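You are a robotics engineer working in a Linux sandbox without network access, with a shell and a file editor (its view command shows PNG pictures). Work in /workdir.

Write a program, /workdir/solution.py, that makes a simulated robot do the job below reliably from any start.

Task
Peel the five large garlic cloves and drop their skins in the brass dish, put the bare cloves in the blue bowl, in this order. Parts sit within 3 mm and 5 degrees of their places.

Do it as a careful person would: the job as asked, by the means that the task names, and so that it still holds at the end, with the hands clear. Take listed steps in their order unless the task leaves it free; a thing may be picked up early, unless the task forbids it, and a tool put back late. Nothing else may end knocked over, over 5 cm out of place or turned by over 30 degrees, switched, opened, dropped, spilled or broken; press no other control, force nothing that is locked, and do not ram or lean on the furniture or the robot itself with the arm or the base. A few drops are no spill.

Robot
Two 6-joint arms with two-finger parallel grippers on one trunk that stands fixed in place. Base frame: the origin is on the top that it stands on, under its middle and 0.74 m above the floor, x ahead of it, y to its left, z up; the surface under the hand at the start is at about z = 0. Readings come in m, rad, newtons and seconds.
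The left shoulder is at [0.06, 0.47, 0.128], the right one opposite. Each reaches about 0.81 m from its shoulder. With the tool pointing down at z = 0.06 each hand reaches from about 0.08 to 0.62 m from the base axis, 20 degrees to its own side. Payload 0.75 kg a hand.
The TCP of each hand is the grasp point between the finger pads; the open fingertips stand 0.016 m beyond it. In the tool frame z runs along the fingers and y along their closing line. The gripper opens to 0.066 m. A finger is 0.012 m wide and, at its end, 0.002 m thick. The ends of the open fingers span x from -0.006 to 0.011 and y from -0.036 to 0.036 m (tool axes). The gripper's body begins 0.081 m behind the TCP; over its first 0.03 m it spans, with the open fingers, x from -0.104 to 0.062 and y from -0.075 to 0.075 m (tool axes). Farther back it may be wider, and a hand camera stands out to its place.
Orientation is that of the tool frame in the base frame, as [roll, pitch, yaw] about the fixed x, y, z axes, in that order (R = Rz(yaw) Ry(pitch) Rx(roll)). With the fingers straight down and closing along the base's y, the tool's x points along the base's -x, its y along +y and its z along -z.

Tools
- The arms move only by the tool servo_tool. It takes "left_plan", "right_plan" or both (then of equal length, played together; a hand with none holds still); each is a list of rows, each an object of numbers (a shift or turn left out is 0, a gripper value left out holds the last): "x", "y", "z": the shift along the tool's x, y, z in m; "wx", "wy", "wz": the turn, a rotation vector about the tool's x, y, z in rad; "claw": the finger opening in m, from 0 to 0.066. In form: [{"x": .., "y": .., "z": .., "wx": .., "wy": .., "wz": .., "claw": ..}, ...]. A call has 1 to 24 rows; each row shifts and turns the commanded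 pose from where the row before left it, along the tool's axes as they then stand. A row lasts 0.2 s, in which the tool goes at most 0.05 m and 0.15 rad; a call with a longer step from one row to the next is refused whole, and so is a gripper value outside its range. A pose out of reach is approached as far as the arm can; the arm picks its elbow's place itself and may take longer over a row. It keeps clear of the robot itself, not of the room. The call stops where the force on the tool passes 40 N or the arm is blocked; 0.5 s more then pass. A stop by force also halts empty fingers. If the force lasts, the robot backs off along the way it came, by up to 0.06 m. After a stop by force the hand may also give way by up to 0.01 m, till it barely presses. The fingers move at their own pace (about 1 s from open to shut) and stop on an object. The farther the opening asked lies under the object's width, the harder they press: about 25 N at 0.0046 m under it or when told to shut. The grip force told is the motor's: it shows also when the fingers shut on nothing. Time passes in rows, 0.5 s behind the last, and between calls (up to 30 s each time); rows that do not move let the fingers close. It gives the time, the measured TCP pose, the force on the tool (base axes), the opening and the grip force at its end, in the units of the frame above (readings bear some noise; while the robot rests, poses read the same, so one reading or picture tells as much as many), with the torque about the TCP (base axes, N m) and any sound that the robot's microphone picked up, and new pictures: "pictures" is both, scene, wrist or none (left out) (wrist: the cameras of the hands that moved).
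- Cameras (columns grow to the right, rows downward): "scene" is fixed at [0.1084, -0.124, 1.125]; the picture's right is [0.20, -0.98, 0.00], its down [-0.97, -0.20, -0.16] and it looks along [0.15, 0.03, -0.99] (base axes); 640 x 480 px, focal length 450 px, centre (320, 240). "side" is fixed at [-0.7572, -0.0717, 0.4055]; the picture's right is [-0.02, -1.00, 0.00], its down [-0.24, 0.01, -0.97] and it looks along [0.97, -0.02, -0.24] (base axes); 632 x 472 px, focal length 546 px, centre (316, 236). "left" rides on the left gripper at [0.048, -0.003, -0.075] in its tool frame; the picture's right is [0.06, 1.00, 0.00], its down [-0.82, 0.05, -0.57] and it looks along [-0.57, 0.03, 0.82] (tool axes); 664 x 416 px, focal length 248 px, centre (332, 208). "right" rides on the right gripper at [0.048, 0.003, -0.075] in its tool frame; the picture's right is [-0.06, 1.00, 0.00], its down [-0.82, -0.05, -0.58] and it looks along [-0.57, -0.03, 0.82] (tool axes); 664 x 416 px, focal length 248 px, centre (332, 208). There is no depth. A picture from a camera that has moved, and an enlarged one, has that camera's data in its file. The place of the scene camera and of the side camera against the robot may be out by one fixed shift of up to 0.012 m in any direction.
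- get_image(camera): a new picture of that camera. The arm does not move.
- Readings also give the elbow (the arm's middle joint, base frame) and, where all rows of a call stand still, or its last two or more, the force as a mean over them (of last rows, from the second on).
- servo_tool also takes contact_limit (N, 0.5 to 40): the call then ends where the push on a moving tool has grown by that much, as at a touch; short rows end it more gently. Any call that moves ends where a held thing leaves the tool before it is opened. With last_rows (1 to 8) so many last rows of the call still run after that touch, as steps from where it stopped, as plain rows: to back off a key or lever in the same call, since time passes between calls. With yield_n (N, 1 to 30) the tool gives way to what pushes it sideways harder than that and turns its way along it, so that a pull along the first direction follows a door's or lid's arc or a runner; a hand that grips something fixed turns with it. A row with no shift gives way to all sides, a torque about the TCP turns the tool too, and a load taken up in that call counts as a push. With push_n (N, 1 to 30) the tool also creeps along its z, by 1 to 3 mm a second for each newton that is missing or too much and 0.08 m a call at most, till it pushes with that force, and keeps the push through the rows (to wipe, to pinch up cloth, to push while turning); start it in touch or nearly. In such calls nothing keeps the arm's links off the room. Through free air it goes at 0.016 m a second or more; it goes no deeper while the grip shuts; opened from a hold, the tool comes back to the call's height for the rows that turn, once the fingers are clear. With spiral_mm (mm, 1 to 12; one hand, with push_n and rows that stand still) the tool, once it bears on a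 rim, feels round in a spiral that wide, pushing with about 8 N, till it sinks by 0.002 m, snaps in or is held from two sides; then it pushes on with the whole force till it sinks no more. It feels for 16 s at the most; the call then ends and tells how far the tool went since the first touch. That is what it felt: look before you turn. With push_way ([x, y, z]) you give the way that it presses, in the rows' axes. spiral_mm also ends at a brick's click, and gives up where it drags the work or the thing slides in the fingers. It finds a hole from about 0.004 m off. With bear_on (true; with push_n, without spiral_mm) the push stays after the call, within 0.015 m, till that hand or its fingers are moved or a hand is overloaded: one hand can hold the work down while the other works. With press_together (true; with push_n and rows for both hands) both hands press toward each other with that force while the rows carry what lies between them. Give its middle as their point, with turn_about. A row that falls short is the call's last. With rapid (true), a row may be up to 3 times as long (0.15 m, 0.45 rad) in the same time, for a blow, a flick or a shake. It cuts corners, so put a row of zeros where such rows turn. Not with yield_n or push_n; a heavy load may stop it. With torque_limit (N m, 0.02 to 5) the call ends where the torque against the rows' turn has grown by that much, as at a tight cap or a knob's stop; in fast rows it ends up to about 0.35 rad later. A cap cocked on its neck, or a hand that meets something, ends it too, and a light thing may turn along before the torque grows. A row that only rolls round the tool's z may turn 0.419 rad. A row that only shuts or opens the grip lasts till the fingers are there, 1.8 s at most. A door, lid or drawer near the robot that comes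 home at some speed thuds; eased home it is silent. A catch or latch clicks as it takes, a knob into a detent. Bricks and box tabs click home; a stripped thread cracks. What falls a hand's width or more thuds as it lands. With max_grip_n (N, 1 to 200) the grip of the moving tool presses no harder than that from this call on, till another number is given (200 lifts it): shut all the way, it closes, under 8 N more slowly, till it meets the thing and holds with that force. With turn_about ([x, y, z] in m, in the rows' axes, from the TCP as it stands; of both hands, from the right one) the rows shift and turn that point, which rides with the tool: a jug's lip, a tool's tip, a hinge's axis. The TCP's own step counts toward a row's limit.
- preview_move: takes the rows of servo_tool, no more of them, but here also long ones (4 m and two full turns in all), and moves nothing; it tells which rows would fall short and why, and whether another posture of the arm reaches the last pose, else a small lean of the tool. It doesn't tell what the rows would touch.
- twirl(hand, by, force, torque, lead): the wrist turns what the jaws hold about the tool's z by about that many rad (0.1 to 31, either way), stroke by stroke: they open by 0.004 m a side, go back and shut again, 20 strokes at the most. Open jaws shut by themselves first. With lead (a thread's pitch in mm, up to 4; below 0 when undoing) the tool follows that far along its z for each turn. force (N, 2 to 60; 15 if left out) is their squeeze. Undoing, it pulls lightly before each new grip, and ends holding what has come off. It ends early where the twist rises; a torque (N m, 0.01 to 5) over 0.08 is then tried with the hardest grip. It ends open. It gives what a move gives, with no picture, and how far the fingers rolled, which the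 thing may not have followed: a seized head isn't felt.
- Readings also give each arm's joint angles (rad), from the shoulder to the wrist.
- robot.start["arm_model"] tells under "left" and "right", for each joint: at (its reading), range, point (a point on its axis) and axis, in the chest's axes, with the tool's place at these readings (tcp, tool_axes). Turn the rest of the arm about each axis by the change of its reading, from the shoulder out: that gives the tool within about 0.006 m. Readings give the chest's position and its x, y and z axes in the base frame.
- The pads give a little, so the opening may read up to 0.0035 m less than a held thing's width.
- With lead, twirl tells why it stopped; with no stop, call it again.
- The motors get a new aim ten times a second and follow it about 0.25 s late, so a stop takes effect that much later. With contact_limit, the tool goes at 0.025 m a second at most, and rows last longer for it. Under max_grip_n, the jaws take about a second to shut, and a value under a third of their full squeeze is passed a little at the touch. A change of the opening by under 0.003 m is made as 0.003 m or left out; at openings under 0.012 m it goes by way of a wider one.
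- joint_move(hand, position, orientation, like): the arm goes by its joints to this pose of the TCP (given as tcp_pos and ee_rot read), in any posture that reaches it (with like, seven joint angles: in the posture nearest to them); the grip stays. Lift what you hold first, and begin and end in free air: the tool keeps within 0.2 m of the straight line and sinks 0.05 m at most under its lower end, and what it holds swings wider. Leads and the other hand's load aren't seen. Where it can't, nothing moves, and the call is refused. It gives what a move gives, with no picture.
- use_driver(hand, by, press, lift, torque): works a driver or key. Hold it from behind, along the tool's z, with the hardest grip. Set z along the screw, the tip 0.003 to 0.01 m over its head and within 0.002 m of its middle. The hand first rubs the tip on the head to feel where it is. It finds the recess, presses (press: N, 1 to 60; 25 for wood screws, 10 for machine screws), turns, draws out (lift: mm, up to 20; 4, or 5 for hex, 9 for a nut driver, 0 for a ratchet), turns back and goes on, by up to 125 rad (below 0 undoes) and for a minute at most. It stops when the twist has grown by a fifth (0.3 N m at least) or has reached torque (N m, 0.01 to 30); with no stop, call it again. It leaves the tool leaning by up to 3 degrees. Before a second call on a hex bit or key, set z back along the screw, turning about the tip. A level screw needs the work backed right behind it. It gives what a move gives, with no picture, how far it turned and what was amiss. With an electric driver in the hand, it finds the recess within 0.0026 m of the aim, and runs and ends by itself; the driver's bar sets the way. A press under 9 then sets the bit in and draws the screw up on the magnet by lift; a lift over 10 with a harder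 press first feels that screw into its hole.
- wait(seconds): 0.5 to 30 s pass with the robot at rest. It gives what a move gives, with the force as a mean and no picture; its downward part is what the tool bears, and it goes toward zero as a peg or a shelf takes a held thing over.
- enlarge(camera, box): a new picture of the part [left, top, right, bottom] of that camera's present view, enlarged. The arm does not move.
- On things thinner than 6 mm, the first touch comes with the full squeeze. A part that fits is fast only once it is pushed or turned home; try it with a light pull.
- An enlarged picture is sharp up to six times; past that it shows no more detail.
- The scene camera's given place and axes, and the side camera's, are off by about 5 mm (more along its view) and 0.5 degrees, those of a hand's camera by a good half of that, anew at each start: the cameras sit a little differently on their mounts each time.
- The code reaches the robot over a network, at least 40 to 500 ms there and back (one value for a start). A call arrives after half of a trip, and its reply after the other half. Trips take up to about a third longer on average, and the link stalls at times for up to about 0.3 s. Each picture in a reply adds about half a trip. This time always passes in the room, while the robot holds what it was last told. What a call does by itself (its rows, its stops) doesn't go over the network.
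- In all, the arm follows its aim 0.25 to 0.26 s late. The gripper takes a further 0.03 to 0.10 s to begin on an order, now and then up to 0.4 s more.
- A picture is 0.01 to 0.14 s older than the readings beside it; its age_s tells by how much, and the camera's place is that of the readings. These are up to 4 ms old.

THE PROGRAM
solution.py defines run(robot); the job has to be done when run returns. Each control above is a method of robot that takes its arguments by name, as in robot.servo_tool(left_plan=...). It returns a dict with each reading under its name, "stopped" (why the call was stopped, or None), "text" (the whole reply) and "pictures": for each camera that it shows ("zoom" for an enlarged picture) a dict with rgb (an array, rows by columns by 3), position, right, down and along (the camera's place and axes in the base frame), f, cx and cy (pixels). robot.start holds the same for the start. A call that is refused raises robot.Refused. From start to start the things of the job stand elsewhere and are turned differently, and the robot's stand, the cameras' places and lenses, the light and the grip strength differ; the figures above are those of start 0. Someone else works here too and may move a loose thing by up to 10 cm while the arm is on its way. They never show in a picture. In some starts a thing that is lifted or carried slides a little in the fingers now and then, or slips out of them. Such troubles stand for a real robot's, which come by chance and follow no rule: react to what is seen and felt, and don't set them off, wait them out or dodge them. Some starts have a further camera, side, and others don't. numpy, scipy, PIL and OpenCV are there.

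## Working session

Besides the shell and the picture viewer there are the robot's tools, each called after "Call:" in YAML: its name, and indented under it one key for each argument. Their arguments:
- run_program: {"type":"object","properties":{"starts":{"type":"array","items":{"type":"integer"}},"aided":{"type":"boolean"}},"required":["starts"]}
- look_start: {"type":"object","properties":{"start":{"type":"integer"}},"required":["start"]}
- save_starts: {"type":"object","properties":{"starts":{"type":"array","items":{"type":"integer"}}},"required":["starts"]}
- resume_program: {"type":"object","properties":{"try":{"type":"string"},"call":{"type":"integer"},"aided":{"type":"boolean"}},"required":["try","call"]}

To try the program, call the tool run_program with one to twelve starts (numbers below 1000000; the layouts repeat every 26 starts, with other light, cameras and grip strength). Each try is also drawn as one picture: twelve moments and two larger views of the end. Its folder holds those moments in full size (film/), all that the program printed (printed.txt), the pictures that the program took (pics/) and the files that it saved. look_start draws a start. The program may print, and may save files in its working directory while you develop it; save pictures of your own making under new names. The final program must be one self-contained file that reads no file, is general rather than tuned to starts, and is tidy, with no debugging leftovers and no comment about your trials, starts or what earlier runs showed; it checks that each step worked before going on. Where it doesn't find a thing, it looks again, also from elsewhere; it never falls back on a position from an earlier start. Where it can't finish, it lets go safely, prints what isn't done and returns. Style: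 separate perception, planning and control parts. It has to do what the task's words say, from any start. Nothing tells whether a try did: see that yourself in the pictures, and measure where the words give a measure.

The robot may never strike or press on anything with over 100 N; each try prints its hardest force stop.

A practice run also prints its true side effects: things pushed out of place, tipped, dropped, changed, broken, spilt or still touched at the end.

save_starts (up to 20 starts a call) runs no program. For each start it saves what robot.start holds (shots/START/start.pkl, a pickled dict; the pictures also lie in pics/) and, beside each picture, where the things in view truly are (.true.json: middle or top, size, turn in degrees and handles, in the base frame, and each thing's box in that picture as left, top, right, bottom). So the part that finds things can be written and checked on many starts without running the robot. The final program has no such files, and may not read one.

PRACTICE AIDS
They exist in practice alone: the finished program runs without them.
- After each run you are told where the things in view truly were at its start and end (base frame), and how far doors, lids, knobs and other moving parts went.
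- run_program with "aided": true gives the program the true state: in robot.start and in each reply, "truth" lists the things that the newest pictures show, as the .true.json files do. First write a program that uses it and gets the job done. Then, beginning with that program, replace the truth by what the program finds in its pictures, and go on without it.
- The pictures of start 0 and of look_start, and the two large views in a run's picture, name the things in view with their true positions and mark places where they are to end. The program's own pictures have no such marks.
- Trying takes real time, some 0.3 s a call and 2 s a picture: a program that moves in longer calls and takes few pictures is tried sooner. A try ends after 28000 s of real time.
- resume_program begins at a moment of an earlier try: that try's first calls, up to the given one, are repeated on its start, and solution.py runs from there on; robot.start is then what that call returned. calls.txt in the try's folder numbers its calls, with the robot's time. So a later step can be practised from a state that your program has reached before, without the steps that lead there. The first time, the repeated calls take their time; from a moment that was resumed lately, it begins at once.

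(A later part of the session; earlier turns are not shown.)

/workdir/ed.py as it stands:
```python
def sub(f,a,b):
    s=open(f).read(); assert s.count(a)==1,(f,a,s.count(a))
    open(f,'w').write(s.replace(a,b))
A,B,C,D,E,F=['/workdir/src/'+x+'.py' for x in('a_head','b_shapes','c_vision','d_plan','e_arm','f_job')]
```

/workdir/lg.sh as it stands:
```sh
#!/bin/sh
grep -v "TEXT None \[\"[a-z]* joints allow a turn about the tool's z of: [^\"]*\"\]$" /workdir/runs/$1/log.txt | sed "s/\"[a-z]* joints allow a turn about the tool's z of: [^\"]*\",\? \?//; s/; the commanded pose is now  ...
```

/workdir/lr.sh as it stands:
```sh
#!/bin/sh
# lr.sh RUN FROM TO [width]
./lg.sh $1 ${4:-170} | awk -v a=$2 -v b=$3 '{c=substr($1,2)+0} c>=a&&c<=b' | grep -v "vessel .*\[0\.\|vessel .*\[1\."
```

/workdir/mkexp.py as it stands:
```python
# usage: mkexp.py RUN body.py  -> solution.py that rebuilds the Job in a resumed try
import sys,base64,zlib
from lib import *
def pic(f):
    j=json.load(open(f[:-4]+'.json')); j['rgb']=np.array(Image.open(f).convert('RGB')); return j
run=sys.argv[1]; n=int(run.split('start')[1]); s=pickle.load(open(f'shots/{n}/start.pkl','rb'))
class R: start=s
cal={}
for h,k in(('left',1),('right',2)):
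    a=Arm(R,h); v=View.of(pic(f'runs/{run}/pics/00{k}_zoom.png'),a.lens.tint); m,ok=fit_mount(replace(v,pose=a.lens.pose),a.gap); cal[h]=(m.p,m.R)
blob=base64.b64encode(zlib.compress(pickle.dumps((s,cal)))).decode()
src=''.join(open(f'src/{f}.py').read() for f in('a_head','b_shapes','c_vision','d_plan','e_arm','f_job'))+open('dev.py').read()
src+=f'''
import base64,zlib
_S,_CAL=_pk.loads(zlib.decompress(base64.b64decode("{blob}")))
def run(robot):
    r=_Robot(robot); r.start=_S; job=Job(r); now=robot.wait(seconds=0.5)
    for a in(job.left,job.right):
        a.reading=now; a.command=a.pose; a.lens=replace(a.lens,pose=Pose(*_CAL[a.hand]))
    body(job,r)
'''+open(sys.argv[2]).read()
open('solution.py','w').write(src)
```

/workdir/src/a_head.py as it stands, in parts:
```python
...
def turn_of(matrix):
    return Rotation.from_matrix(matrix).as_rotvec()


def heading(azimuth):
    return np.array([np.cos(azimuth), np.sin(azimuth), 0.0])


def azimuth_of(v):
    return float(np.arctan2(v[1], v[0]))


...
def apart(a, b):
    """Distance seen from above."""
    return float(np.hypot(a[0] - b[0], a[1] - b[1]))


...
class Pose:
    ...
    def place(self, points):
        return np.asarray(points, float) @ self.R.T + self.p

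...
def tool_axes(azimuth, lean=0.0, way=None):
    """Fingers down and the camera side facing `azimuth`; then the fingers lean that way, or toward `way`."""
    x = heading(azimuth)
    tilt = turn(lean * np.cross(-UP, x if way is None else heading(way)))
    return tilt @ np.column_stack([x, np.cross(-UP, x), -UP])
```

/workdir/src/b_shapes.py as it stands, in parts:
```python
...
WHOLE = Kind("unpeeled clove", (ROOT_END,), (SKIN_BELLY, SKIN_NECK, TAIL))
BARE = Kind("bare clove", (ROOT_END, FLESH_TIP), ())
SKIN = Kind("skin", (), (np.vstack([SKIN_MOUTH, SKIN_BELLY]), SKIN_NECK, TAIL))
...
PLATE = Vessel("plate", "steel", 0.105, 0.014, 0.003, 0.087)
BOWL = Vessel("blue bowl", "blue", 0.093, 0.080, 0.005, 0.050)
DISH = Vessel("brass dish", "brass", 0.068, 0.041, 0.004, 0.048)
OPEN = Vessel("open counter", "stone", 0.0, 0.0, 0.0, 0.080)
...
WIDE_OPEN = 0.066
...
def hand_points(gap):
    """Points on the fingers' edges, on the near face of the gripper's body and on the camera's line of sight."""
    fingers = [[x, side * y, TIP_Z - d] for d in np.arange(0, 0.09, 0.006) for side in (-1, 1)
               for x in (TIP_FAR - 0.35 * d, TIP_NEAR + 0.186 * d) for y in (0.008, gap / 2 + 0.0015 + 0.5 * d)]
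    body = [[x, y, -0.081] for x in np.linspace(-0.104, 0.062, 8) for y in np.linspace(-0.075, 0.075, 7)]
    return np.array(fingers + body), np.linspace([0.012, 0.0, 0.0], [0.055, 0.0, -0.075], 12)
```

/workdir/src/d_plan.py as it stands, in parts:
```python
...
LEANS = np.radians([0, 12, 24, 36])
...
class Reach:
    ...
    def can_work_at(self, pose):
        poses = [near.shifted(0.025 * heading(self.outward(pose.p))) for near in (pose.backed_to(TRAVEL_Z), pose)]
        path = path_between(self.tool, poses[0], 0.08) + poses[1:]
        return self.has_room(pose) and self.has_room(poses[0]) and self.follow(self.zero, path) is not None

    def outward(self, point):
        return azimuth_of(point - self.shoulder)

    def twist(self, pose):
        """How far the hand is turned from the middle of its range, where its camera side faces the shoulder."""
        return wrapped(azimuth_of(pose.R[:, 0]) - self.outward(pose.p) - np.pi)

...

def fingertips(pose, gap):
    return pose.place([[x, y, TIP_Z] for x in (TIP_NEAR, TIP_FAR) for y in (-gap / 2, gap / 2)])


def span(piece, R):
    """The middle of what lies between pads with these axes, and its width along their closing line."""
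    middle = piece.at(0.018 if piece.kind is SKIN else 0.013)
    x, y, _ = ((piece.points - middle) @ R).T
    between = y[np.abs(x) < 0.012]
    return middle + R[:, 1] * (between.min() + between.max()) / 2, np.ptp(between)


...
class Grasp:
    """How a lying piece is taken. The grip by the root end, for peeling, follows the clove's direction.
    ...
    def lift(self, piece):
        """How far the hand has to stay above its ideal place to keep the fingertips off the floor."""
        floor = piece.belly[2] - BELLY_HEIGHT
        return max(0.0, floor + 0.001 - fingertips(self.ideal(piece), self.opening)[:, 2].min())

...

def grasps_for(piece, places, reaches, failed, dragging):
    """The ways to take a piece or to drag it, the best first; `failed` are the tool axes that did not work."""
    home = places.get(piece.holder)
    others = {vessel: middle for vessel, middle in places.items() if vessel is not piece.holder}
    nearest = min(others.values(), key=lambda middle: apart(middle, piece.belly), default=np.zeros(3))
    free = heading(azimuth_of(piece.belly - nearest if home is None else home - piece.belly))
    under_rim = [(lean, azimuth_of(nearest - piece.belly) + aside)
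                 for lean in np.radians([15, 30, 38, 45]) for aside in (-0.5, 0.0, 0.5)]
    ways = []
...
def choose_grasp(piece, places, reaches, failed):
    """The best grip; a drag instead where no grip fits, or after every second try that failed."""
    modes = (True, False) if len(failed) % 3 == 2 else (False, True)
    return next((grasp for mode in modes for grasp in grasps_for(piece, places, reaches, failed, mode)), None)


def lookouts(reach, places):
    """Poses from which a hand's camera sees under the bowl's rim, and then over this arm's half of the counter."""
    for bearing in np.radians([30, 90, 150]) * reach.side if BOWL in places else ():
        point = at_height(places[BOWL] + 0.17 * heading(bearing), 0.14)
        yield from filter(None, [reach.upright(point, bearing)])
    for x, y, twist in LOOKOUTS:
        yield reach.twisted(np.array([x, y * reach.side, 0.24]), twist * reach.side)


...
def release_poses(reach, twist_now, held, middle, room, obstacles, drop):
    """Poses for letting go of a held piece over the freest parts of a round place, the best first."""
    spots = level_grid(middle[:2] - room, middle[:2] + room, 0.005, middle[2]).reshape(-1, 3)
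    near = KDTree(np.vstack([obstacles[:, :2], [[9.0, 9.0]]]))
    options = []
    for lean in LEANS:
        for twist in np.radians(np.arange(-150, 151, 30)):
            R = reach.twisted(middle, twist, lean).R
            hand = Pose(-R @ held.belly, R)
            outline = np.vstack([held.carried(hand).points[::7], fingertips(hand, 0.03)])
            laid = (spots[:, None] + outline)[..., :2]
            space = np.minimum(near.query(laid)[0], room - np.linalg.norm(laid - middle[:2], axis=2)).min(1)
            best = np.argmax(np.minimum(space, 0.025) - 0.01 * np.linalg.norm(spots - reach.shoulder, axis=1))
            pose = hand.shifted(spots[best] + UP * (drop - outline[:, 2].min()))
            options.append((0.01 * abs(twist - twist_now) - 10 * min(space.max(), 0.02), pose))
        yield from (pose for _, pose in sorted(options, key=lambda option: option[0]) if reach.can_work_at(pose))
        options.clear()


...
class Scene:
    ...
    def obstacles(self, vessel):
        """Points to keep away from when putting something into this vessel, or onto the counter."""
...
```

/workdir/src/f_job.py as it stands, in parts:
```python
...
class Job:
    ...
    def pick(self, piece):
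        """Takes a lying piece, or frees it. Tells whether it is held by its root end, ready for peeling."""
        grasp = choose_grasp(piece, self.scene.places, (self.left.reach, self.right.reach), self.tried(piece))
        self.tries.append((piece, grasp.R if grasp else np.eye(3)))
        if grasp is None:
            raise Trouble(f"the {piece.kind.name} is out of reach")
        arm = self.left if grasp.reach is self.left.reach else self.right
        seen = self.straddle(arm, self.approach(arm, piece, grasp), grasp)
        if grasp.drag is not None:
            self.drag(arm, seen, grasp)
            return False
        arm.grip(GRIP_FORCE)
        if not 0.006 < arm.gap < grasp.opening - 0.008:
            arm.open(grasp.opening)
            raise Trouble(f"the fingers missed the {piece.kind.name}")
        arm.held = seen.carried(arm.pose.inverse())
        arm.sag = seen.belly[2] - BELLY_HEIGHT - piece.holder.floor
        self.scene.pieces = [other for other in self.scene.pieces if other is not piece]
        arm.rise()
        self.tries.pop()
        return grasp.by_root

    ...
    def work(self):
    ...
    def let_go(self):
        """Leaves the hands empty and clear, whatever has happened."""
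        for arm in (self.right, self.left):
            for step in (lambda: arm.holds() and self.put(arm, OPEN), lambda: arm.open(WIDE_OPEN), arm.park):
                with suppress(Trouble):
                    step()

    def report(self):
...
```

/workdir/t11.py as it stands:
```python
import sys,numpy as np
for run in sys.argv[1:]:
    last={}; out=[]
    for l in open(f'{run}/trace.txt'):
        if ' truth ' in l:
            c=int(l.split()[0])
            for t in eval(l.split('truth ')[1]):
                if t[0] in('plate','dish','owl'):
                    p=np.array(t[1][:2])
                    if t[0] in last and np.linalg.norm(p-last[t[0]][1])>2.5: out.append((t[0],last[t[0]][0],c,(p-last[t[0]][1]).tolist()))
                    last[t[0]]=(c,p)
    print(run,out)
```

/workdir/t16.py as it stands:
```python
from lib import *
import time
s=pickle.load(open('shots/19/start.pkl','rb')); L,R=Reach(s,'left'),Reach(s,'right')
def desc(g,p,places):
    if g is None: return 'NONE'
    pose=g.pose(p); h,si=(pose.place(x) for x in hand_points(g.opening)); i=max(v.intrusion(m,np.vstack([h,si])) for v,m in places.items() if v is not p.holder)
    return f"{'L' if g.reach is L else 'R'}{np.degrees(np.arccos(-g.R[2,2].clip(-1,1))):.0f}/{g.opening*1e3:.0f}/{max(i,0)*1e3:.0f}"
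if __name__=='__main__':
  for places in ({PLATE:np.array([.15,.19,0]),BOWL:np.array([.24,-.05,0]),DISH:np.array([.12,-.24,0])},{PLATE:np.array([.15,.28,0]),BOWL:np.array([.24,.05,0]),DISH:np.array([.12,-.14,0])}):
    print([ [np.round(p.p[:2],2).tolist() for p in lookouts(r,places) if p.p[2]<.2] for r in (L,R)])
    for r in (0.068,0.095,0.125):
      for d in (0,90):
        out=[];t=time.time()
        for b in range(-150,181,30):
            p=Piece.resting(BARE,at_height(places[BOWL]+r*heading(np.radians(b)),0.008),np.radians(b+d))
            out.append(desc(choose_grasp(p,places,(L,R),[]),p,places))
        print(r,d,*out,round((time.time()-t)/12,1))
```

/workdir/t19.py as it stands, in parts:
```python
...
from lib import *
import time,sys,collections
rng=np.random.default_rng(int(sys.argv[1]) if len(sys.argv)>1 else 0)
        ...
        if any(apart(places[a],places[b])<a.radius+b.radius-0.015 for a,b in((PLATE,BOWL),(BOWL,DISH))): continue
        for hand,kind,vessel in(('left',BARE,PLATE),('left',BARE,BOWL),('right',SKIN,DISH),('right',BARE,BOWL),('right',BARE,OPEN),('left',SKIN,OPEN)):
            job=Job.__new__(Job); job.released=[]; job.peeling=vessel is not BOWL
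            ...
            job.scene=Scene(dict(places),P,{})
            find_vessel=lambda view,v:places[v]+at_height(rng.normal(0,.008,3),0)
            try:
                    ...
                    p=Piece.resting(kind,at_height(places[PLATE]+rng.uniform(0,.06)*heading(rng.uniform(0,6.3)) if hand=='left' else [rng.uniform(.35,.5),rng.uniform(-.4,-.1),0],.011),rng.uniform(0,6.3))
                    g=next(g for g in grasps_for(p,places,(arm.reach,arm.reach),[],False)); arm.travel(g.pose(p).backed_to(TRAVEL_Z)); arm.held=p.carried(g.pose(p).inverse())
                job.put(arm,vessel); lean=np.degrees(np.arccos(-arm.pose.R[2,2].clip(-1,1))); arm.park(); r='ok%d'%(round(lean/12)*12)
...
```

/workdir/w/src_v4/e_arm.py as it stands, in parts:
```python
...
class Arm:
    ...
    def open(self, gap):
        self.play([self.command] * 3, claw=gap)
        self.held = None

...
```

```bash
cd /workdir; sed -i 's/^            find_vessel=lambda/            lib.find_vessel=lambda/; s/^import time,sys,collections/import time,sys,collections,lib/' t19.py; timeout 560 python t19.py
```

```text
19 0 left blue bowl [236.8, 41.7]  [280.9, 309.7, 305.4]
19 0 left open counter [0.0, 0.0]  [280.9, 309.7, 305.4]
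19 1 left blue bowl [241.5, 54.0]  [280.9, 309.7, 305.4]
19 1 left open counter [0.0, 0.0]  [280.9, 309.7, 305.4]
19 2 left blue bowl [233.6, 36.3]  [280.9, 309.7, 305.4]
19 3 left open counter [0.0, 0.0]  [280.9, 309.7, 305.4]
2 0 left blue bowl [226.8, -45.9]  [272.5, 395.7, 361.5]
2 0 left open counter [0.0, 0.0]  [272.5, 395.7, 361.5]
2 1 left blue bowl [211.4, -50.0]  [272.5, 395.7, 361.5]
2 1 left open counter [0.0, 0.0]  [272.5, 395.7, 361.5]
6 0 left blue bowl [185.6, -17.9]  [354.0, 421.6, 279.4]
6 0 left open counter [0.0, 0.0]  [354.0, 421.6, 279.4]
6 1 left blue bowl [199.6, -9.6]  [354.0, 421.6, 279.4]
6 1 left open counter [0.0, 0.0]  [354.0, 421.6, 279.4]
6 2 left blue bowl [283.4, -38.5]  [354.0, 421.6, 279.4]
6 2 left open counter [0.0, 0.0]  [354.0, 421.6, 279.4]
6 3 left blue bowl [199.2, 0.9]  [354.0, 421.6, 279.4]
6 3 left open counter [0.0, 0.0]  [354.0, 421.6, 279.4]
7 0 left blue bowl [234.2, -39.8]  [343.4, 373.7, 283.1]
7 0 left open counter [0.0, 0.0]  [343.4, 373.7, 283.1]
7 1 left blue bowl [255.1, -71.5]  [343.4, 373.7, 283.1]
7 2 left blue bowl [237.1, -57.9]  [343.4, 373.7, 283.1]
7 2 left open counter [0.0, 0.0]  [343.4, 373.7, 283.1]
7 3 left blue bowl [259.1, -67.2]  [343.4, 373.7, 283.1]
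7 3 left open counter [0.0, 0.0]  [343.4, 373.7, 283.1]
10 0 left blue bowl [247.7, -64.5]  [311.5, 486.1, 257.5]
10 0 left open counter [0.0, 0.0]  [311.5, 486.1, 257.5]
10 1 left blue bowl [239.5, -57.7]  [311.5, 486.1, 257.5]
10 1 left open counter [0.0, 0.0]  [311.5, 486.1, 257.5]
10 2 left blue bowl [238.2, -121.5]  [311.5, 486.1, 257.5]
10 2 left open counter [0.0, 0.0]  [311.5, 486.1, 257.5]
10 3 left blue bowl [260.1, -66.1]  [311.5, 486.1, 257.5]
10 3 left open counter [0.0, 0.0]  [311.5, 486.1, 257.5]
11 0 left open counter [0.0, 0.0]  [282.7, 308.2, 304.9]
11 1 left blue bowl [236.2, -57.7]  [282.7, 308.2, 304.9]
11 1 left open counter [0.0, 0.0]  [282.7, 308.2, 304.9]
11 2 left blue bowl [262.3, -37.7]  [282.7, 308.2, 304.9]
11 2 left open counter [0.0, 0.0]  [282.7, 308.2, 304.9]
12 0 left blue bowl [244.5, -55.9]  [275.3, 315.6, 301.0]
12 0 left open counter [0.0, 0.0]  [275.3, 315.6, 301.0]
12 1 left blue bowl [234.9, -61.3]  [275.3, 315.6, 301.0]
12 3 left blue bowl [290.5, -62.3]  [275.3, 315.6, 301.0]
13 0 left blue bowl [251.9, -46.1]  [274.7, 418.5, 345.1]
13 0 left open counter [0.0, 0.0]  [274.7, 418.5, 345.1]
13 1 left blue bowl [251.6, -52.9]  [274.7, 418.5, 345.1]
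13 1 left open counter [0.0, 0.0]  [274.7, 418.5, 345.1]
13 2 left blue bowl [250.2, -54.0]  [274.7, 418.5, 345.1]
13 2 left open counter [0.0, 0.0]  [274.7, 418.5, 345.1]
13 3 left blue bowl [256.5, 8.8]  [274.7, 418.5, 345.1]
13 3 left open counter [0.0, 0.0]  [274.7, 418.5, 345.1]
14 0 left blue bowl [234.1, -62.5]  [397.1, 443.8, 288.1]
14 0 left open counter [0.0, 0.0]  [397.1, 443.8, 288.1]
14 1 left blue bowl [243.7, -61.6]  [397.1, 443.8, 288.1]
14 1 left open counter [0.0, 0.0]  [397.1, 443.8, 288.1]
14 2 left blue bowl [256.7, -69.8]  [397.1, 443.8, 288.1]
14 2 left open counter [0.0, 0.0]  [397.1, 443.8, 288.1]
14 3 left blue bowl [250.9, -56.6]  [397.1, 443.8, 288.1]
14 3 left open counter [0.0, 0.0]  [397.1, 443.8, 288.1]
16 0 left blue bowl [224.7, -44.5]  [290.7, 424.2, 320.1]
16 0 left open counter [0.0, 0.0]  [290.7, 424.2, 320.1]
16 1 left blue bowl [234.1, -58.5]  [290.7, 424.2, 320.1]
16 1 left open counter [0.0, 0.0]  [290.7, 424.2, 320.1]
16 2 left blue bowl [262.8, -88.0]  [290.7, 424.2, 320.1]
16 2 left open counter [0.0, 0.0]  [290.7, 424.2, 320.1]
16 3 left blue bowl [260.4, -21.9]  [290.7, 424.2, 320.1]
16 3 left open counter [0.0, 0.0]  [290.7, 424.2, 320.1]
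17 0 left blue bowl [245.6, -61.8]  [271.1, 360.5, 332.2]
17 0 left open counter [0.0, 0.0]  [271.1, 360.5, 332.2]
17 1 left blue bowl [239.0, -62.9]  [271.1, 360.5, 332.2]
17 1 left open counter [0.0, 0.0]  [271.1, 360.5, 332.2]
17 3 left blue bowl [270.7, -83.4]  [271.1, 360.5, 332.2]
17 3 left open counter [0.0, 0.0]  [271.1, 360.5, 332.2]
18 0 left blue bowl [227.3, -68.2]  [299.1, 425.2, 292.5]
18 0 left open counter [0.0, 0.0]  [299.1, 425.2, 292.5]
18 1 left blue bowl [236.0, -63.3]  [299.1, 425.2, 292.5]
18 3 left blue bowl [245.9, -59.3]  [299.1, 425.2, 292.5]
18 3 left open counter [0.0, 0.0]  [299.1, 425.2, 292.5]
21 0 left blue bowl [224.5, -54.2]  [340.4, 358.5, 302.0]
21 0 left open counter [0.0, 0.0]  [340.4, 358.5, 302.0]
21 1 left blue bowl [231.2, -59.2]  [340.4, 358.5, 302.0]
21 1 left open counter [0.0, 0.0]  [340.4, 358.5, 302.0]
21 2 left blue bowl [283.9, -101.3]  [340.4, 358.5, 302.0]
21 2 left open counter [0.0, 0.0]  [340.4, 358.5, 302.0]
21 3 left blue bowl [242.8, -45.6]  [340.4, 358.5, 302.0]
21 3 left open counter [0.0, 0.0]  [340.4, 358.5, 302.0]
22 0 left blue bowl [255.1, 6.8]  [335.5, 455.7, 280.4]
22 0 left open counter [0.0, 0.0]  [335.5, 455.7, 280.4]
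22 1 left blue bowl [271.4, 15.4]  [335.5, 455.7, 280.4]
22 1 left open counter [0.0, 0.0]  [335.5, 455.7, 280.4]
22 2 left blue bowl [285.0, 65.0]  [335.5, 455.7, 280.4]
22 2 left open counter [0.0, 0.0]  [335.5, 455.7, 280.4]
22 3 left blue bowl [288.7, -86.3]  [335.5, 455.7, 280.4]
22 3 left open counter [0.0, 0.0]  [335.5, 455.7, 280.4]
24 0 left blue bowl [238.6, -57.7]  [274.4, 370.0, 354.8]
24 0 left open counter [0.0, 0.0]  [274.4, 370.0, 354.8]
24 1 left blue bowl [239.8, -46.1]  [274.4, 370.0, 354.8]
24 1 left open counter [0.0, 0.0]  [274.4, 370.0, 354.8]
24 2 left blue bowl [282.7, -104.7]  [274.4, 370.0, 354.8]
24 2 left open counter [0.0, 0.0]  [274.4, 370.0, 354.8]
24 3 left blue bowl [267.1, -59.5]  [274.4, 370.0, 354.8]
24 3 left open counter [0.0, 0.0]  [274.4, 370.0, 354.8]
9 0 left blue bowl [224.1, -60.3]  [279.4, 346.3, 286.3]
9 0 left open counter [0.0, 0.0]  [279.4, 346.3, 286.3]
9 1 left blue bowl [238.2, -67.6]  [279.4, 346.3, 286.3]
9 2 left blue bowl [252.1, -57.6]  [279.4, 346.3, 286.3]
9 3 left blue bowl [277.0, -14.9]  [279.4, 346.3, 286.3]
9 3 left open counter [0.0, 0.0]  [279.4, 346.3, 286.3]
0 0 left blue bowl [236.0, -47.5]  [328.9, 400.5, 308.1]
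0 0 left open counter [0.0, 0.0]  [328.9, 400.5, 308.1]
0 1 left blue bowl [242.5, -67.2]  [328.9, 400.5, 308.1]
0 1 left open counter [0.0, 0.0]  [328.9, 400.5, 308.1]
0 2 left blue bowl [249.2, -36.0]  [328.9, 400.5, 308.1]
0 2 left open counter [0.0, 0.0]  [328.9, 400.5, 308.1]
0 3 left blue bowl [301.2, -70.3]  [328.9, 400.5, 308.1]
1 0 left blue bowl [238.0, -43.6]  [314.6, 337.8, 305.9]
1 1 left blue bowl [226.0, -45.8]  [314.6, 337.8, 305.9]
1 1 left open counter [0.0, 0.0]  [314.6, 337.8, 305.9]
1 2 left blue bowl [246.8, -47.5]  [314.6, 337.8, 305.9]
1 2 left open counter [0.0, 0.0]  [314.6, 337.8, 305.9]
1 3 left blue bowl [241.4, 4.7]  [314.6, 337.8, 305.9]
1 3 left open counter [0.0, 0.0]  [314.6, 337.8, 305.9]
15 0 left blue bowl [242.5, -9.3]  [279.4, 312.1, 344.9]
15 0 left open counter [0.0, 0.0]  [279.4, 312.1, 344.9]
15 1 left blue bowl [250.5, 1.2]  [279.4, 312.1, 344.9]
15 1 left open counter [0.0, 0.0]  [279.4, 312.1, 344.9]
15 2 left blue bowl [308.0, 42.6]  [279.4, 312.1, 344.9]
15 2 left open counter [0.0, 0.0]  [279.4, 312.1, 344.9]
20 0 left blue bowl [242.1, -42.0]  [252.8, 334.1, 353.8]
20 0 left open counter [0.0, 0.0]  [252.8, 334.1, 353.8]
20 1 left blue bowl [233.8, -55.7]  [252.8, 334.1, 353.8]
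20 1 left open counter [0.0, 0.0]  [252.8, 334.1, 353.8]
20 2 left blue bowl [269.6, -54.9]  [252.8, 334.1, 353.8]
20 2 left open counter [0.0, 0.0]  [252.8, 334.1, 353.8]
20 3 left blue bowl [340.5, -70.7]  [252.8, 334.1, 353.8]
20 3 left open counter [0.0, 0.0]  [252.8, 334.1, 353.8]
3 0 left blue bowl [226.4, -40.5]  [300.8, 446.8, 309.1]
3 0 left open counter [0.0, 0.0]  [300.8, 446.8, 309.1]
3 1 left blue bowl [231.0, -42.2]  [300.8, 446.8, 309.1]
3 2 left blue bowl [305.7, -99.8]  [300.8, 446.8, 309.1]
3 2 left open counter [0.0, 0.0]  [300.8, 446.8, 309.1]
3 3 left blue bowl [278.8, -105.3]  [300.8, 446.8, 309.1]
3 3 left open counter [0.0, 0.0]  [300.8, 446.8, 309.1]
4 0 left blue bowl [250.4, 107.9]  [327.5, 406.0, 340.2]
4 0 left open counter [0.0, 0.0]  [327.5, 406.0, 340.2]
4 1 left open counter [0.0, 0.0]  [327.5, 406.0, 340.2]
4 2 left blue bowl [339.7, 64.7]  [327.5, 406.0, 340.2]
4 2 right open counter [0.0, 0.0] the right hand can't reach the place for the bare clove [376.4, -208.7, 120.0]
4 2 left open counter [0.0, 0.0]  [327.5, 406.0, 340.2]
4 3 left blue bowl [308.5, 104.1]  [327.5, 406.0, 340.2]
4 3 left open counter [0.0, 0.0]  [327.5, 406.0, 340.2]
5 0 left blue bowl [250.3, -52.9]  [312.7, 406.3, 270.0]
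5 0 left open counter [0.0, 0.0]  [312.7, 406.3, 270.0]
5 1 left blue bowl [241.4, -60.7]  [312.7, 406.3, 270.0]
5 2 left blue bowl [310.2, -67.1]  [312.7, 406.3, 270.0]
5 2 left open counter [0.0, 0.0]  [312.7, 406.3, 270.0]
5 3 left blue bowl [236.5, -60.0]  [312.7, 406.3, 270.0]
5 3 left open counter [0.0, 0.0]  [312.7, 406.3, 270.0]
8 0 left blue bowl [256.2, -45.8]  [311.9, 335.7, 259.4]
8 0 left open counter [0.0, 0.0]  [311.9, 335.7, 259.4]
8 1 left blue bowl [247.3, -40.3]  [311.9, 335.7, 259.4]
8 1 left open counter [0.0, 0.0]  [311.9, 335.7, 259.4]
8 2 left blue bowl [248.2, -15.1]  [311.9, 335.7, 259.4]
8 2 left open counter [0.0, 0.0]  [311.9, 335.7, 259.4]
8 3 left blue bowl [258.3, 19.1]  [311.9, 335.7, 259.4]
8 3 left open counter [0.0, 0.0]  [311.9, 335.7, 259.4]
('left', 'blue bowl', False, 'FAIL') 46
('left', 'blue bowl', False, 'ok0') 2
('left', 'blue bowl', True, 'FAIL') 40
('left', 'blue bowl', True, 'ok0') 2
('left', 'open counter', False, 'FAIL') 41
('left', 'open counter', False, 'ok24') 7
('left', 'open counter', True, 'FAIL') 37
('left', 'open counter', True, 'ok24') 5
('left', 'plate', False, 'ok0') 48
('left', 'plate', True, 'ok0') 42
('right', 'blue bowl', False, 'ok0') 46
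('right', 'blue bowl', False, 'ok12') 2
('right', 'blue bowl', True, 'ok0') 38
('right', 'blue bowl', True, 'ok12') 4
('right', 'brass dish', False, 'ok0') 48
('right', 'brass dish', True, 'ok0') 42
('right', 'open counter', False, 'ok24') 48
('right', 'open counter', True, 'FAIL') 1
('right', 'open counter', True, 'ok24') 39
('right', 'open counter', True, 'ok36') 2
235.7674913406372
```

```bash
cd /workdir; python - <<'EOF'
s=open('/workdir/t19.py').read()
s=s.replace("                    g=next(g for","                    p=replace(p,holder=PLATE if hand=='left' else OPEN)\n                    g=next(g for")
s=s.replace("(('left',BARE,PLATE),('left',BARE,BOWL),('right',SKIN,DISH),('right',BARE,BOWL),('right',BARE,OPEN),('left',SKIN,OPEN))","(('left',BARE,BOWL),('left',BARE,BOWL),('left',SKIN,OPEN))")
open('/workdir/t19.py','w').write(s)
EOF
timeout 560 python t19.py 1 | tail -30
```

```text
('left', 'blue bowl', False, 'ok0') 74
('left', 'blue bowl', False, 'ok12') 22
('left', 'blue bowl', True, 'ok0') 32
('left', 'blue bowl', True, 'ok12') 32
('left', 'blue bowl', True, 'ok24') 6
('left', 'open counter', False, 'ok24') 48
('left', 'open counter', True, 'ok24') 33
('left', 'open counter', True, 'ok36') 2
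175.91667866706848
```

```bash
cd /workdir; cat > body2.py <<'EOF'
def body(job,robot):
    job.released=[DISH]*4; job.calibrate=lambda arm:None
    job.work(); job.let_go(); job.report()
EOF
python mkexp.py 020_start3 body2.py; sed -n '336,341p' runs/020_start3/calls.txt | cut -c1-150; sed -n '609,614p' runs/020_start0/calls.txt | cut -c1-150
```

```text
336 412.3 s servo_tool
337 414.1 s servo_tool
338 417.0 s servo_tool
339 417.1 s get_image
340 417.5 s enlarge
341 418.0 s enlarge
609 839.2 s servo_tool
610 840.4 s servo_tool
611 843.2 s servo_tool
612 843.3 s get_image
613 843.7 s enlarge
614 844.2 s enlarge
```

Call:
resume_program:
  try: "020_start3"
  call: 338
  aided: true

```text
start 3: the program ran to its end; ended at 973 s after 476 calls; force stops 0; side effects: none; picture: runs/021_start3/film.png
truly, at the start (base frame, m): large clove skin middle [0.17, 0.221, 0.01], turned -133.0 degrees; large clove skin middle [0.192, 0.145, 0.01], turned -48.0 degrees; large clove skin middle [0.265, 0.145, 0.01], turned 4.0 degrees; large clove skin middle [0.294, 0.217, 0.01], turned 91.0 degrees; large clove skin middle [0.234, 0.264, 0.01], turned 159.0 degrees; large garlic clove middle [0.183, 0.212, 0.012], turned -133.0 degrees; large garlic clove middle [0.203, 0.156, 0.012], turned -48.0 degrees; large garlic clove middle [0.262, 0.16, 0.012], turned 4.0 degrees; large garlic clove middle [0.279, 0.215, 0.012], turned 91.0 degrees; large garlic clove middle [0.23, 0.249, 0.012], turned 159.0 degrees; steel plate middle [0.231, 0.199, 0.007], turned -116.0 degrees; brass dish middle [0.12, -0.24, 0.021], turned -90.0 degrees
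truly, at the end (base frame, m): large clove skin middle [0.148, -0.257, 0.023], turned 74.0 degrees; large clove skin middle [0.109, -0.252, 0.023], turned 104.0 degrees; large clove skin middle [0.132, -0.228, 0.023], turned 43.0 degrees; large clove skin middle [0.148, -0.258, 0.039], turned 45.0 degrees; large clove skin middle [0.105, -0.21, 0.023], turned 58.0 degrees; large garlic clove middle [0.255, -0.029, 0.014], turned 25.0 degrees; large garlic clove middle [0.228, -0.038, 0.014], turned -35.0 degrees; large garlic clove middle [0.206, -0.067, 0.014], turned -130.0 degrees; large garlic clove middle [0.254, -0.057, 0.014], turned -84.0 degrees; large garlic clove middle [0.207, -0.041, 0.015], turned -149.0 degrees; steel plate middle [0.231, 0.199, 0.007], turned -116.0 degrees; brass dish middle [0.12, -0.24, 0.021], turned -90.0 degrees
[52] Trying again: the unpeeled clove was lost from sight
[116] Trying again: the left hand stopped: stopped in row 3 (left hand): the held thing left the tool; the commanded pose is now the measured one
[475] Not confirmed: 4 of 5 skins are made out in the brass dish.
[475] Done: 5 of 5 bare cloves are made out in the blue bowl.
```

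```bash
cd /workdir; ./lr.sh 021_start3 0 200 180 | grep -v "pieces open\|vessel\|pieces blue\|pieces brass" | head -120; python t11.py runs/021_start3
```

```text
[0 0s] >> survey
[2 0s] pieces plate [('u', [307, 191], 98, 0.88), ('b', [225, 193], -90, 0.88), ('b', [167, 189], -98, 0.88), ('b', [236, 160], -112, 0.92), ('b', [288, 180], 22, 0.79)]
[4 0s] >> pick unpeeled clove[307.0, 191.0, 11.0]
[4 0s] grasp left DRAG lean 0 az 82 open 66.0 intr [25.0, -42.1, -274.5]
[7 428s] pieces plate [('b', [156, 186], 172, 0.81), ('u', [309, 196], 105, 0.89), ('b', [284, 177], -150, 0.82), ('b', [224, 189], -83, 0.71)]
[8 428s] measure u ok mis 0.1 cov 0.96 moved [1.1, 2.2, 5.9] [-7.6, -2.1, 1.8]
[10 432s]   settle l 2 calls, off [0.3, -0.6, -0.5] [0.0, 0.0, -0.2] lag [6.3, 0.9, 2.6] F [0.6, 0.9, 2.2]
[11 432s] measure u ok mis 0.1 cov 0.96 moved [3.5, 1.6, -0.4] [-0.2, -0.4, 0.4]
[12 433s]   settle l 1 calls, off [1.8, 1.4, 0.9] [-0.1, -0.0, -0.3] lag [4.7, -0.7, 3.4] F [0.4, -1.2, 3.7]
[13 433s] measure u ok mis 0.1 cov 0.97 moved [1.9, 0.2, -0.4] [2.0, -1.1, 0.1]
[14 434s]   settle l 1 calls, off [-0.9, -0.1, -0.4] [-0.1, 0.1, 0.1] lag [4.9, 0.2, 3.0] F [-0.4, -1.1, 2.8]
[24 445s]   settle l 4 calls, off [-1.3, 0.2, -0.4] [-0.3, -0.4, 0.2] lag [2.6, 4.0, -3.9] F [-2.3, 4.5, -1.4]
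[24 445s]   touch l 10 calls, moved [0.7, 0.1, -4.6] floor 6.5 F [-2.3, 4.5, -1.4]
[25 445s] measure u ok mis 0.1 cov 0.98 moved [0.6, 0.4, 0.6] [11.6, -0.4, 0.7]
[33 453s]   settle l 8 calls, off [0.1, -0.5, 1.8] [0.2, -0.0, 0.1] lag [4.7, 0.3, 0.2] F [2.6, -3.2, 1.7]
[38 465s] >> survey
[40 465s] pieces plate [('u', [286, 191], 90, 0.92), ('b', [236, 159], -112, 0.93), ('b', [225, 192], -90, 0.88), ('b', [167, 188], -98, 0.87), ('b', [271, 176], 38, 0.78)]
[42 465s] >> pick unpeeled clove[286.0, 191.0, 11.0]
[42 465s] grasp left root lean 0 az 90 open 34.0 intr [24.5, -36.5, -253.4]
[44 470s] pieces plate [('b', [164, 184], -98, 0.92), ('u', [287, 196], 98, 0.94), ('b', [264, 173], -165, 0.79), ('b', [225, 194], -83, 0.82)]
[45 470s] measure u ok mis 0.2 cov 0.95 moved [-0.1, 2.0, 5.6] [-15.6, -8.5, -1.6]
[47 473s]   settle l 2 calls, off [1.1, -0.7, -0.4] [0.2, 0.2, 0.2] lag [6.9, -0.3, 1.9] F [1.6, -0.8, 2.6]
[48 473s] measure u ok mis 0.2 cov 0.96 moved [3.7, 1.0, 0.4] [-1.5, -4.1, -0.9]
[51 477s]   settle l 3 calls, off [-1.0, -1.9, 7.0] [-0.0, 0.0, 0.6] lag [11.2, 1.9, 4.3] F [1.0, 3.1, 7.8]
[52 477s] measure u REJECT mis 0.5 cov 0.12 moved [-4.0, -9.5, -2.6] [-7.7, -0.6, -14.1]
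[52 477s] PRINT Trying again: the unpeeled clove was lost from sight
[54 482s] >> survey
[56 482s] pieces plate [('u', [294, 194], 105, 0.89), ('b', [236, 160], -112, 0.93), ('b', [167, 189], -98, 0.88), ('b', [225, 193], -90, 0.88), ('b', [272, 174], 22, 0.93)]
[58 482s] >> pick unpeeled clove[294.0, 194.0, 11.0]
[58 482s] grasp left DRAG lean 0 az -90 open 66.0 intr [25.0, -85.6, -313.4]
[60 487s] pieces plate [('b', [162, 190], -98, 0.95), ('u', [295, 199], 112, 0.9), ('b', [274, 180], 22, 0.88), ('b', [238, 164], -105, 0.92), ('b', [223, 193], -83, 0.74)]
[61 487s] measure u ok mis 0.2 cov 0.85 moved [-0.9, 0.8, 5.1] [-10.1, -16.5, -0.9]
[63 491s]   settle l 2 calls, off [-0.7, 0.3, -0.5] [0.1, -0.1, 0.3] lag [4.7, -0.2, 3.2] F [-0.1, -0.1, 2.9]
[64 491s] measure u ok mis 0.2 cov 0.87 moved [5.6, 1.4, -2.4] [-2.9, -2.0, 0.3]
[65 493s]   settle l 1 calls, off [-0.6, -0.7, 0.9] [0.2, -0.0, 0.3] lag [4.0, -0.8, 4.1] F [0.9, -1.6, 3.5]
[66 493s] measure u ok mis 0.1 cov 0.8 moved [2.0, 0.1, 0.2] [0.5, -1.1, 0.2]
[67 494s]   settle l 1 calls, off [1.8, -1.1, -2.5] [0.3, 0.7, -0.1] lag [2.9, 1.0, 1.6] F [-1.6, 1.8, 2.4]
[78 505s]   settle l 6 calls, off [0.6, -0.2, -0.0] [-0.0, 0.0, -0.2] lag [1.8, 3.4, -6.2] F [2.8, -2.8, -3.9]
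[78 505s]   touch l 11 calls, moved [1.2, -1.3, -1.8] floor 6.6 F [2.8, -2.8, -3.9]
[79 505s] measure u ok mis 0.2 cov 0.78 moved [0.1, -0.0, 0.0] [-0.2, 0.2, 0.1]
[80 506s]   settle l 1 calls, off [0.3, -0.6, -0.4] [-0.1, -0.0, -0.0] lag [1.2, 3.7, -6.6] F [2.7, -2.2, -3.8]
[85 519s] >> survey
[87 519s] pieces plate [('b', [255, 170], -173, 0.95), ('b', [223, 192], -98, 0.89), ('b', [167, 190], -98, 0.88), ('u', [298, 195], 98, 0.86), ('b', [235, 160], -105, 0.7)]
[89 519s] >> pick unpeeled clove[298.0, 195.0, 11.0]
[89 519s] grasp left  lean 30 az 129 open 39.3 intr [16.5, -110.7, -340.3]
[92 527s] pieces plate [('b', [156, 162], -90, 0.93), ('b', [265, 152], 7, 0.93), ('u', [301, 180], 105, 0.76), ('b', [221, 172], -90, 0.93), ('b', [236, 137], -105, 0.85)]
[93 527s] measure u ok mis 0.1 cov 0.96 moved [1.9, 8.2, 8.1] [9.1, -18.1, -0.4]
[94 530s]   settle l 1 calls, off [0.6, -0.4, 0.9] [0.1, 0.4, -0.5] lag [1.2, 3.2, 0.4] F [-4.1, 3.2, 1.3]
[95 530s] measure u ok mis 0.1 cov 0.96 moved [1.4, 1.9, -1.7] [3.6, -2.1, 0.3]
[97 532s]   settle l 2 calls, off [-1.2, -0.6, -2.1] [-0.0, -0.0, 0.2] lag [4.9, 1.0, 0.9] F [1.9, -1.0, 1.1]
[98 532s] measure u ok mis 0.1 cov 0.97 moved [1.9, 2.6, 0.1] [9.4, -2.3, 1.0]
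[98 532s]   settle l 0 calls, off [-0.5, 0.1, -1.5] [-0.0, -0.0, 0.2] lag [4.9, 1.0, 0.9] F [1.9, -1.0, 1.1]
[113 548s]   settle l 7 calls, off [1.1, -0.7, 0.6] [0.1, 0.5, -0.0] lag [2.6, 1.1, -5.7] F [5.6, -3.8, -3.2]
[113 548s]   touch l 15 calls, moved [2.6, -1.2, -7.1] floor 10.9 F [5.6, -3.8, -3.2]
[114 548s] measure u ok mis 0.1 cov 0.96 moved [0.8, -0.7, -0.6] [-1.1, 0.3, -0.3]
[115 551s]   grip l 0.017 9.0 at [315.0, 192.7, 38.7] q [0.56, 0.3, 1.94, 0.59, 1.09, -0.67]
[116 553s] TEXT stopped in row 3 (left hand): the held thing left the tool ['stopped in row 3 (left hand): the held thing left the tool']
[116 553s] PRINT Trying again: the left hand stopped: stopped in row 3 (left hand): the held thing left the tool
[118 557s] >> survey
[120 557s] pieces plate [('b', [255, 169], -173, 0.97), ('b', [225, 193], -90, 0.88), ('b', [167, 189], -98, 0.87), ('u', [297, 191], 120, 0.84), ('b', [234, 160], -105, 0.7)]
[122 557s] >> pick unpeeled clove[297.0, 191.0, 11.0]
[122 557s] grasp left  lean 0 az -45 open 36.1 intr [25.0, -58.0, -303.5]
[125 566s] pieces plate [('u', [297, 194], 128, 0.79), ('b', [218, 203], 120, 0.77), ('b', [263, 176], 172, 0.66)]
[126 566s] measure u ok mis 0.1 cov 0.86 moved [0.5, 1.1, 5.9] [4.3, -16.9, -3.1]
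[128 569s]   settle l 2 calls, off [-0.8, -1.1, -0.6] [0.0, -0.4, 3.6] lag [1.9, -3.1, 2.8] F [0.0, 0.2, 2.8]
[129 569s] measure u ok mis 0.1 cov 0.87 moved [4.8, 2.7, -3.1] [-3.2, -2.6, 0.4]
[130 571s]   settle l 1 calls, off [0.0, -0.5, 0.4] [-0.1, 0.2, 4.5] lag [1.6, -3.5, 3.3] F [0.8, -1.3, 3.5]
[131 571s] measure u ok mis 0.1 cov 0.85 moved [2.1, -0.1, -0.2] [2.7, -1.6, 0.2]
[131 571s]   settle l 0 calls, off [1.7, -1.7, 1.6] [-0.1, 0.2, 4.5] lag [1.6, -3.5, 3.3] F [0.8, -1.3, 3.5]
[145 585s]   settle l 8 calls, off [-0.8, 0.0, -0.3] [0.2, -0.2, 0.4] lag [-1.8, 1.6, -8.3] F [-0.3, -1.2, -5.4]
[145 585s]   touch l 14 calls, moved [0.7, 0.3, -6.2] floor 5.4 F [-0.3, -1.2, -5.4]
[146 585s] measure u ok mis 0.1 cov 0.83 moved [0.1, 0.2, -0.4] [0.6, 0.3, -0.1]
[147 588s]   grip l 0.0202 9.8 at [304.0, 195.5, 23.7] q [0.84, 0.24, 1.99, 0.0, 0.91, -3.0]
[149 591s] >> put left plate
[153 596s]   settle l 1 calls, off [-1.3, -0.4, 3.5] [0.1, -0.5, 0.0] lag [1.3, -2.0, 2.2] F [1.0, -0.7, 2.9]
[154 597s]   settle l 1 calls, off [-0.9, -0.2, -0.1] [-0.1, 0.0, 0.0] lag [2.0, -2.6, 2.1] F [-0.1, -0.5, 3.8]
[157 604s] >> survey
[159 604s] pieces plate [('u', [259, 228], 128, 0.87), ('b', [235, 160], -112, 0.93), ('b', [223, 192], -98, 0.88), ('b', [167, 190], -98, 0.88), ('b', [266, 171], 7, 0.82)]
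[161 604s] >> pick unpeeled clove[259.0, 228.0, 11.0]
[161 604s] grasp left root lean 0 az 128 open 34.0 intr [24.5, -47.8, -291.7]
[163 608s] pieces plate [('b', [169, 186], -90, 0.82), ('u', [259, 234], 135, 0.85), ('b', [227, 196], -90, 0.78), ('b', [272, 177], 0, 0.76)]
[164 608s] measure u ok mis 0.2 cov 0.97 moved [-1.0, 0.9, 2.6] [-0.6, -16.5, 0.7]
[166 612s]   settle l 2 calls, off [1.3, -0.2, -1.3] [0.1, -0.0, 0.1] lag [1.1, -2.0, -0.0] F [3.1, -3.8, 1.9]
[167 612s] measure u ok mis 0.1 cov 0.97 moved [4.0, 0.3, 4.7] [6.9, -6.8, 1.4]
[169 615s]   settle l 2 calls, off [0.2, -0.3, -0.5] [-0.0, 0.1, 0.6] lag [2.1, -3.0, 2.3] F [1.7, -2.4, 3.1]
[170 615s] measure u ok mis 0.1 cov 0.98 moved [1.2, 0.5, 1.0] [7.5, -3.0, 1.1]
[171 616s]   settle l 1 calls, off [-0.7, 0.3, 0.5] [0.1, -0.3, 0.0] lag [1.4, -2.8, 2.8] F [-0.9, -0.4, 2.9]
[172 616s] measure u ok mis 0.1 cov 0.98 moved [0.2, -0.1, 0.2] [-0.1, -0.1, 0.1]
[173 618s]   grip l 0.0171 9.8 at [275.0, 225.2, 25.1] q [0.85, 0.13, 2.14, 0.0, 0.88, 0.1]
[174 620s] >> peel
[176 625s] measure u ok mis 0.1 cov 0.99 moved [-1.0, 0.0, 0.4] [0.2, -0.5, -2.7]
[179 631s] measure u ok mis 0.1 cov 0.97 moved [-0.3, -14.5, -13.5] [0.5, 0.7, -6.7]
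[180 634s]   settle r 1 calls, off [-3.6, -3.4, 2.7] [0.6, -0.3, 0.2] lag [3.1, -1.3, 1.6] F [1.4, 0.9, 2.7]
[181 634s] measure u ok mis 0.1 cov 0.98 moved [-9.0, 6.4, 2.3] [6.4, 1.3, 1.0]
[182 635s]   settle r 1 calls, off [0.5, -0.3, 0.8] [0.0, -0.0, -0.0] lag [3.2, -2.3, 2.0] F [1.0, 1.1, 2.9]
[183 635s] measure u ok mis 0.1 cov 0.98 moved [-3.0, 3.1, 1.2] [1.4, -0.2, 0.2]
[186 638s]   settle r 3 calls, off [0.9, -0.5, -0.7] [0.2, 0.0, 0.1] lag [1.0, -4.8, -4.8] F [-5.2, -7.1, -1.3]
[187 638s] measure u ok mis 0.1 cov 0.98 moved [-0.0, 0.9, 0.2] [-2.5, 0.3, -0.4]
[188 641s]   grip r 0.0026 32.7 at [378.0, -17.7, 129.4] q [0.86, 0.37, 1.51, 0.41, 0.76, 2.4]
[189 644s] TEXT None ['heard: pop']
[192 647s] measure b ok mis 0.1 cov 0.96 moved [0.1, -1.9, -5.2] [11.9, 14.1, -6.7]
[193 648s] >> put right brass dish
[199 656s]   settle r 1 calls, off [1.9, -0.1, 0.7] [0.3, -0.0, 0.0] lag [5.7, -1.7, 0.2] F [0.5, -0.3, 3.6]
[200 658s]   settle r 1 calls, off [-0.9, 1.3, -0.3] [-0.3, -0.1, -0.1] lag [4.2, -1.1, -0.0] F [0.5, 0.6, 4.0]
runs/021_start3 []
```

```bash
cd /workdir; cat > /tmp/e2.py <<'EOF'
import sys; sys.path.insert(0,'/workdir')
from ed import *
s=open(D).read()
a=s.index('def grasps_for'); b=s.index('def lookouts')
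s=s[:a]+'''class GraspPlanner:
    """Chooses how to take one lying piece; `failed` are the tool axes that did not work on it before."""

    def __init__(self, piece, scene, reaches, failed):
        self.piece, self.reaches, self.failed = piece, reaches, failed
        self.home = scene.places.get(piece.holder)
        self.vessels = {vessel: middle for vessel, middle in scene.places.items() if vessel is not piece.holder}
        self.neighbours = plan_view([other.points for other in scene.pieces if other is not piece])
        nearest = min(self.vessels.values(), key=lambda middle: apart(middle, piece.belly), default=np.zeros(3))
        self.toward_vessel = azimuth_of(nearest - piece.belly)
        self.free = -heading(self.toward_vessel) if self.home is None else heading(azimuth_of(self.home - piece.belly))

    def axes(self):
        """Each arm with the tool axes to try: upright, leaning to reach far, or leaning in under a rim."""
        under_rim = [(lean, self.toward_vessel + aside)
                     for lean in np.radians([15, 30, 38, 45]) for aside in (-0.5, 0.0, 0.5)]
        for reach in self.reaches:
            for lean, way in [(lean, reach.outward(self.piece.belly)) for lean in LEANS] + under_rim:
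                for skew in np.radians(np.arange(0, 360, 15)):
                    yield reach, tool_axes(self.piece.azimuth + skew, lean, way)

    def grips(self):
        if self.piece.kind is WHOLE:
            yield Grasp(self.reaches[0], tool_axes(self.piece.azimuth), 0.034, by_root=True)
        for reach, R in self.axes():
            yield Grasp(reach, R, float(np.clip(span(self.piece, R)[1] + 0.015, 0.034, WIDE_OPEN)))

    def drags(self):
        return (Grasp(reach, R, WIDE_OPEN, drag=0.025 * self.free) for reach, R in self.axes())

    def cost(self, grasp):
        piece, pose, dragging = self.piece, grasp.pose(self.piece), grasp.drag is not None
        hand, sight = (pose.place(points) for points in hand_points(grasp.opening))
        body, tips = hand[(hand - pose.p) @ pose.R[:, 2] < -0.08], fingertips(pose, grasp.opening + 0.004)
        intrusion = max([0.0] + [vessel.intrusion(middle, np.vstack([hand, sight]))
                                 for vessel, middle in self.vessels.items()])
        askew = abs(grasp.R[:, 0] @ self.free if dragging else grasp.R[:, 1] @ piece.axis)
        cramped = piece.holder is PLATE and not dragging and (
            askew > 0.55 or max(apart(tip, self.home) for tip in tips) > PLATE.radius - 0.008)
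        if cramped or intrusion > 0.02 or body[:, 2].min() < 0.02:
            return np.inf
        crowded = self.neighbours.query(tips[:, :2])[0].min() < 0.004
        tried = sum(np.linalg.norm(turn_of(R.T @ grasp.R)) < 0.7 for R in self.failed)
        awkward = (np.arccos(-grasp.R[2, 2].clip(-1, 1)) + 0.8 * askew + 0.02 * abs(grasp.reach.twist(pose))
                   + 0.3 * (grasp.reach is not self.reaches[piece.kind is SKIN]))
        return awkward + 80 * intrusion + 100 * grasp.lift(piece) + 2 * crowded + 0.6 * tried - 1.5 * grasp.by_root

    def best(self):
        """The best grip; a drag instead where no grip fits, and after every second try that failed."""
        for ways in (self.drags, self.grips) if len(self.failed) % 3 == 2 else (self.grips, self.drags):
            for cost, grasp in sorted(((self.cost(grasp), grasp) for grasp in ways()), key=lambda pair: pair[0]):
                if cost < np.inf and grasp.reach.can_work_at(grasp.pose(self.piece)):
                    return grasp
        return None


'''+s[b:]
open(D,'w').write(s)
sub(D,'''def fingertips(pose, gap):''','''def plan_view(clouds):
    """Points of obstacles as seen from above, for asking how far the nearest one is."""
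    return KDTree(np.vstack([*clouds, [[9.0, 9.0, 0.0]]])[:, :2])


def fingertips(pose, gap):''')
sub(D,"    near = KDTree(np.vstack([obstacles[:, :2], [[9.0, 9.0]]]))\n","    near = plan_view([obstacles])\n")
sub(F,"choose_grasp(piece, self.scene.places, (self.left.reach, self.right.reach), self.tried(piece))","GraspPlanner(piece, self.scene, (self.left.reach, self.right.reach), self.tried(piece)).best()")
EOF
python /tmp/e2.py && sed -i 's/choose_grasp(p,places,(L,R),\[\])/GraspPlanner(p,Scene(places,[p],{}),(L,R),[]).best()/' t16.py && python t16.py | head -5; python mkexp.py 020_start0 body2.py
```

```text
[[[0.39, 0.03], [0.24, 0.12], [0.09, 0.03]], [[0.39, -0.14], [0.24, -0.22], [0.09, -0.14]]]
0.068 0 R38/35/11 R45/35/8 R38/35/11 R45/35/4 R45/35/4 R45/36/8 L45/36/8 L45/35/4 L45/35/4 L45/35/4 R38/35/11 L30/35/19 0.3
0.068 90 R38/51/7 R38/51/7 R38/51/7 R45/51/0 R45/51/0 R45/48/2 L45/48/11 L45/51/0 L45/51/0 L45/51/0 L45/48/2 L30/51/16 0.3
0.095 0 R30/35/0 R30/35/0 R30/35/0 R30/35/0 R30/35/0 R30/35/0 L30/35/0 L30/35/0 L30/35/0 L30/35/0 R30/35/0 L30/35/0 0.3
0.095 90 R30/48/0 R30/48/0 R30/48/0 R30/48/0 R30/48/0 R30/48/0 L30/48/0 L30/48/0 L30/48/0 L24/50/0 L30/48/0 L15/51/8 0.3
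```

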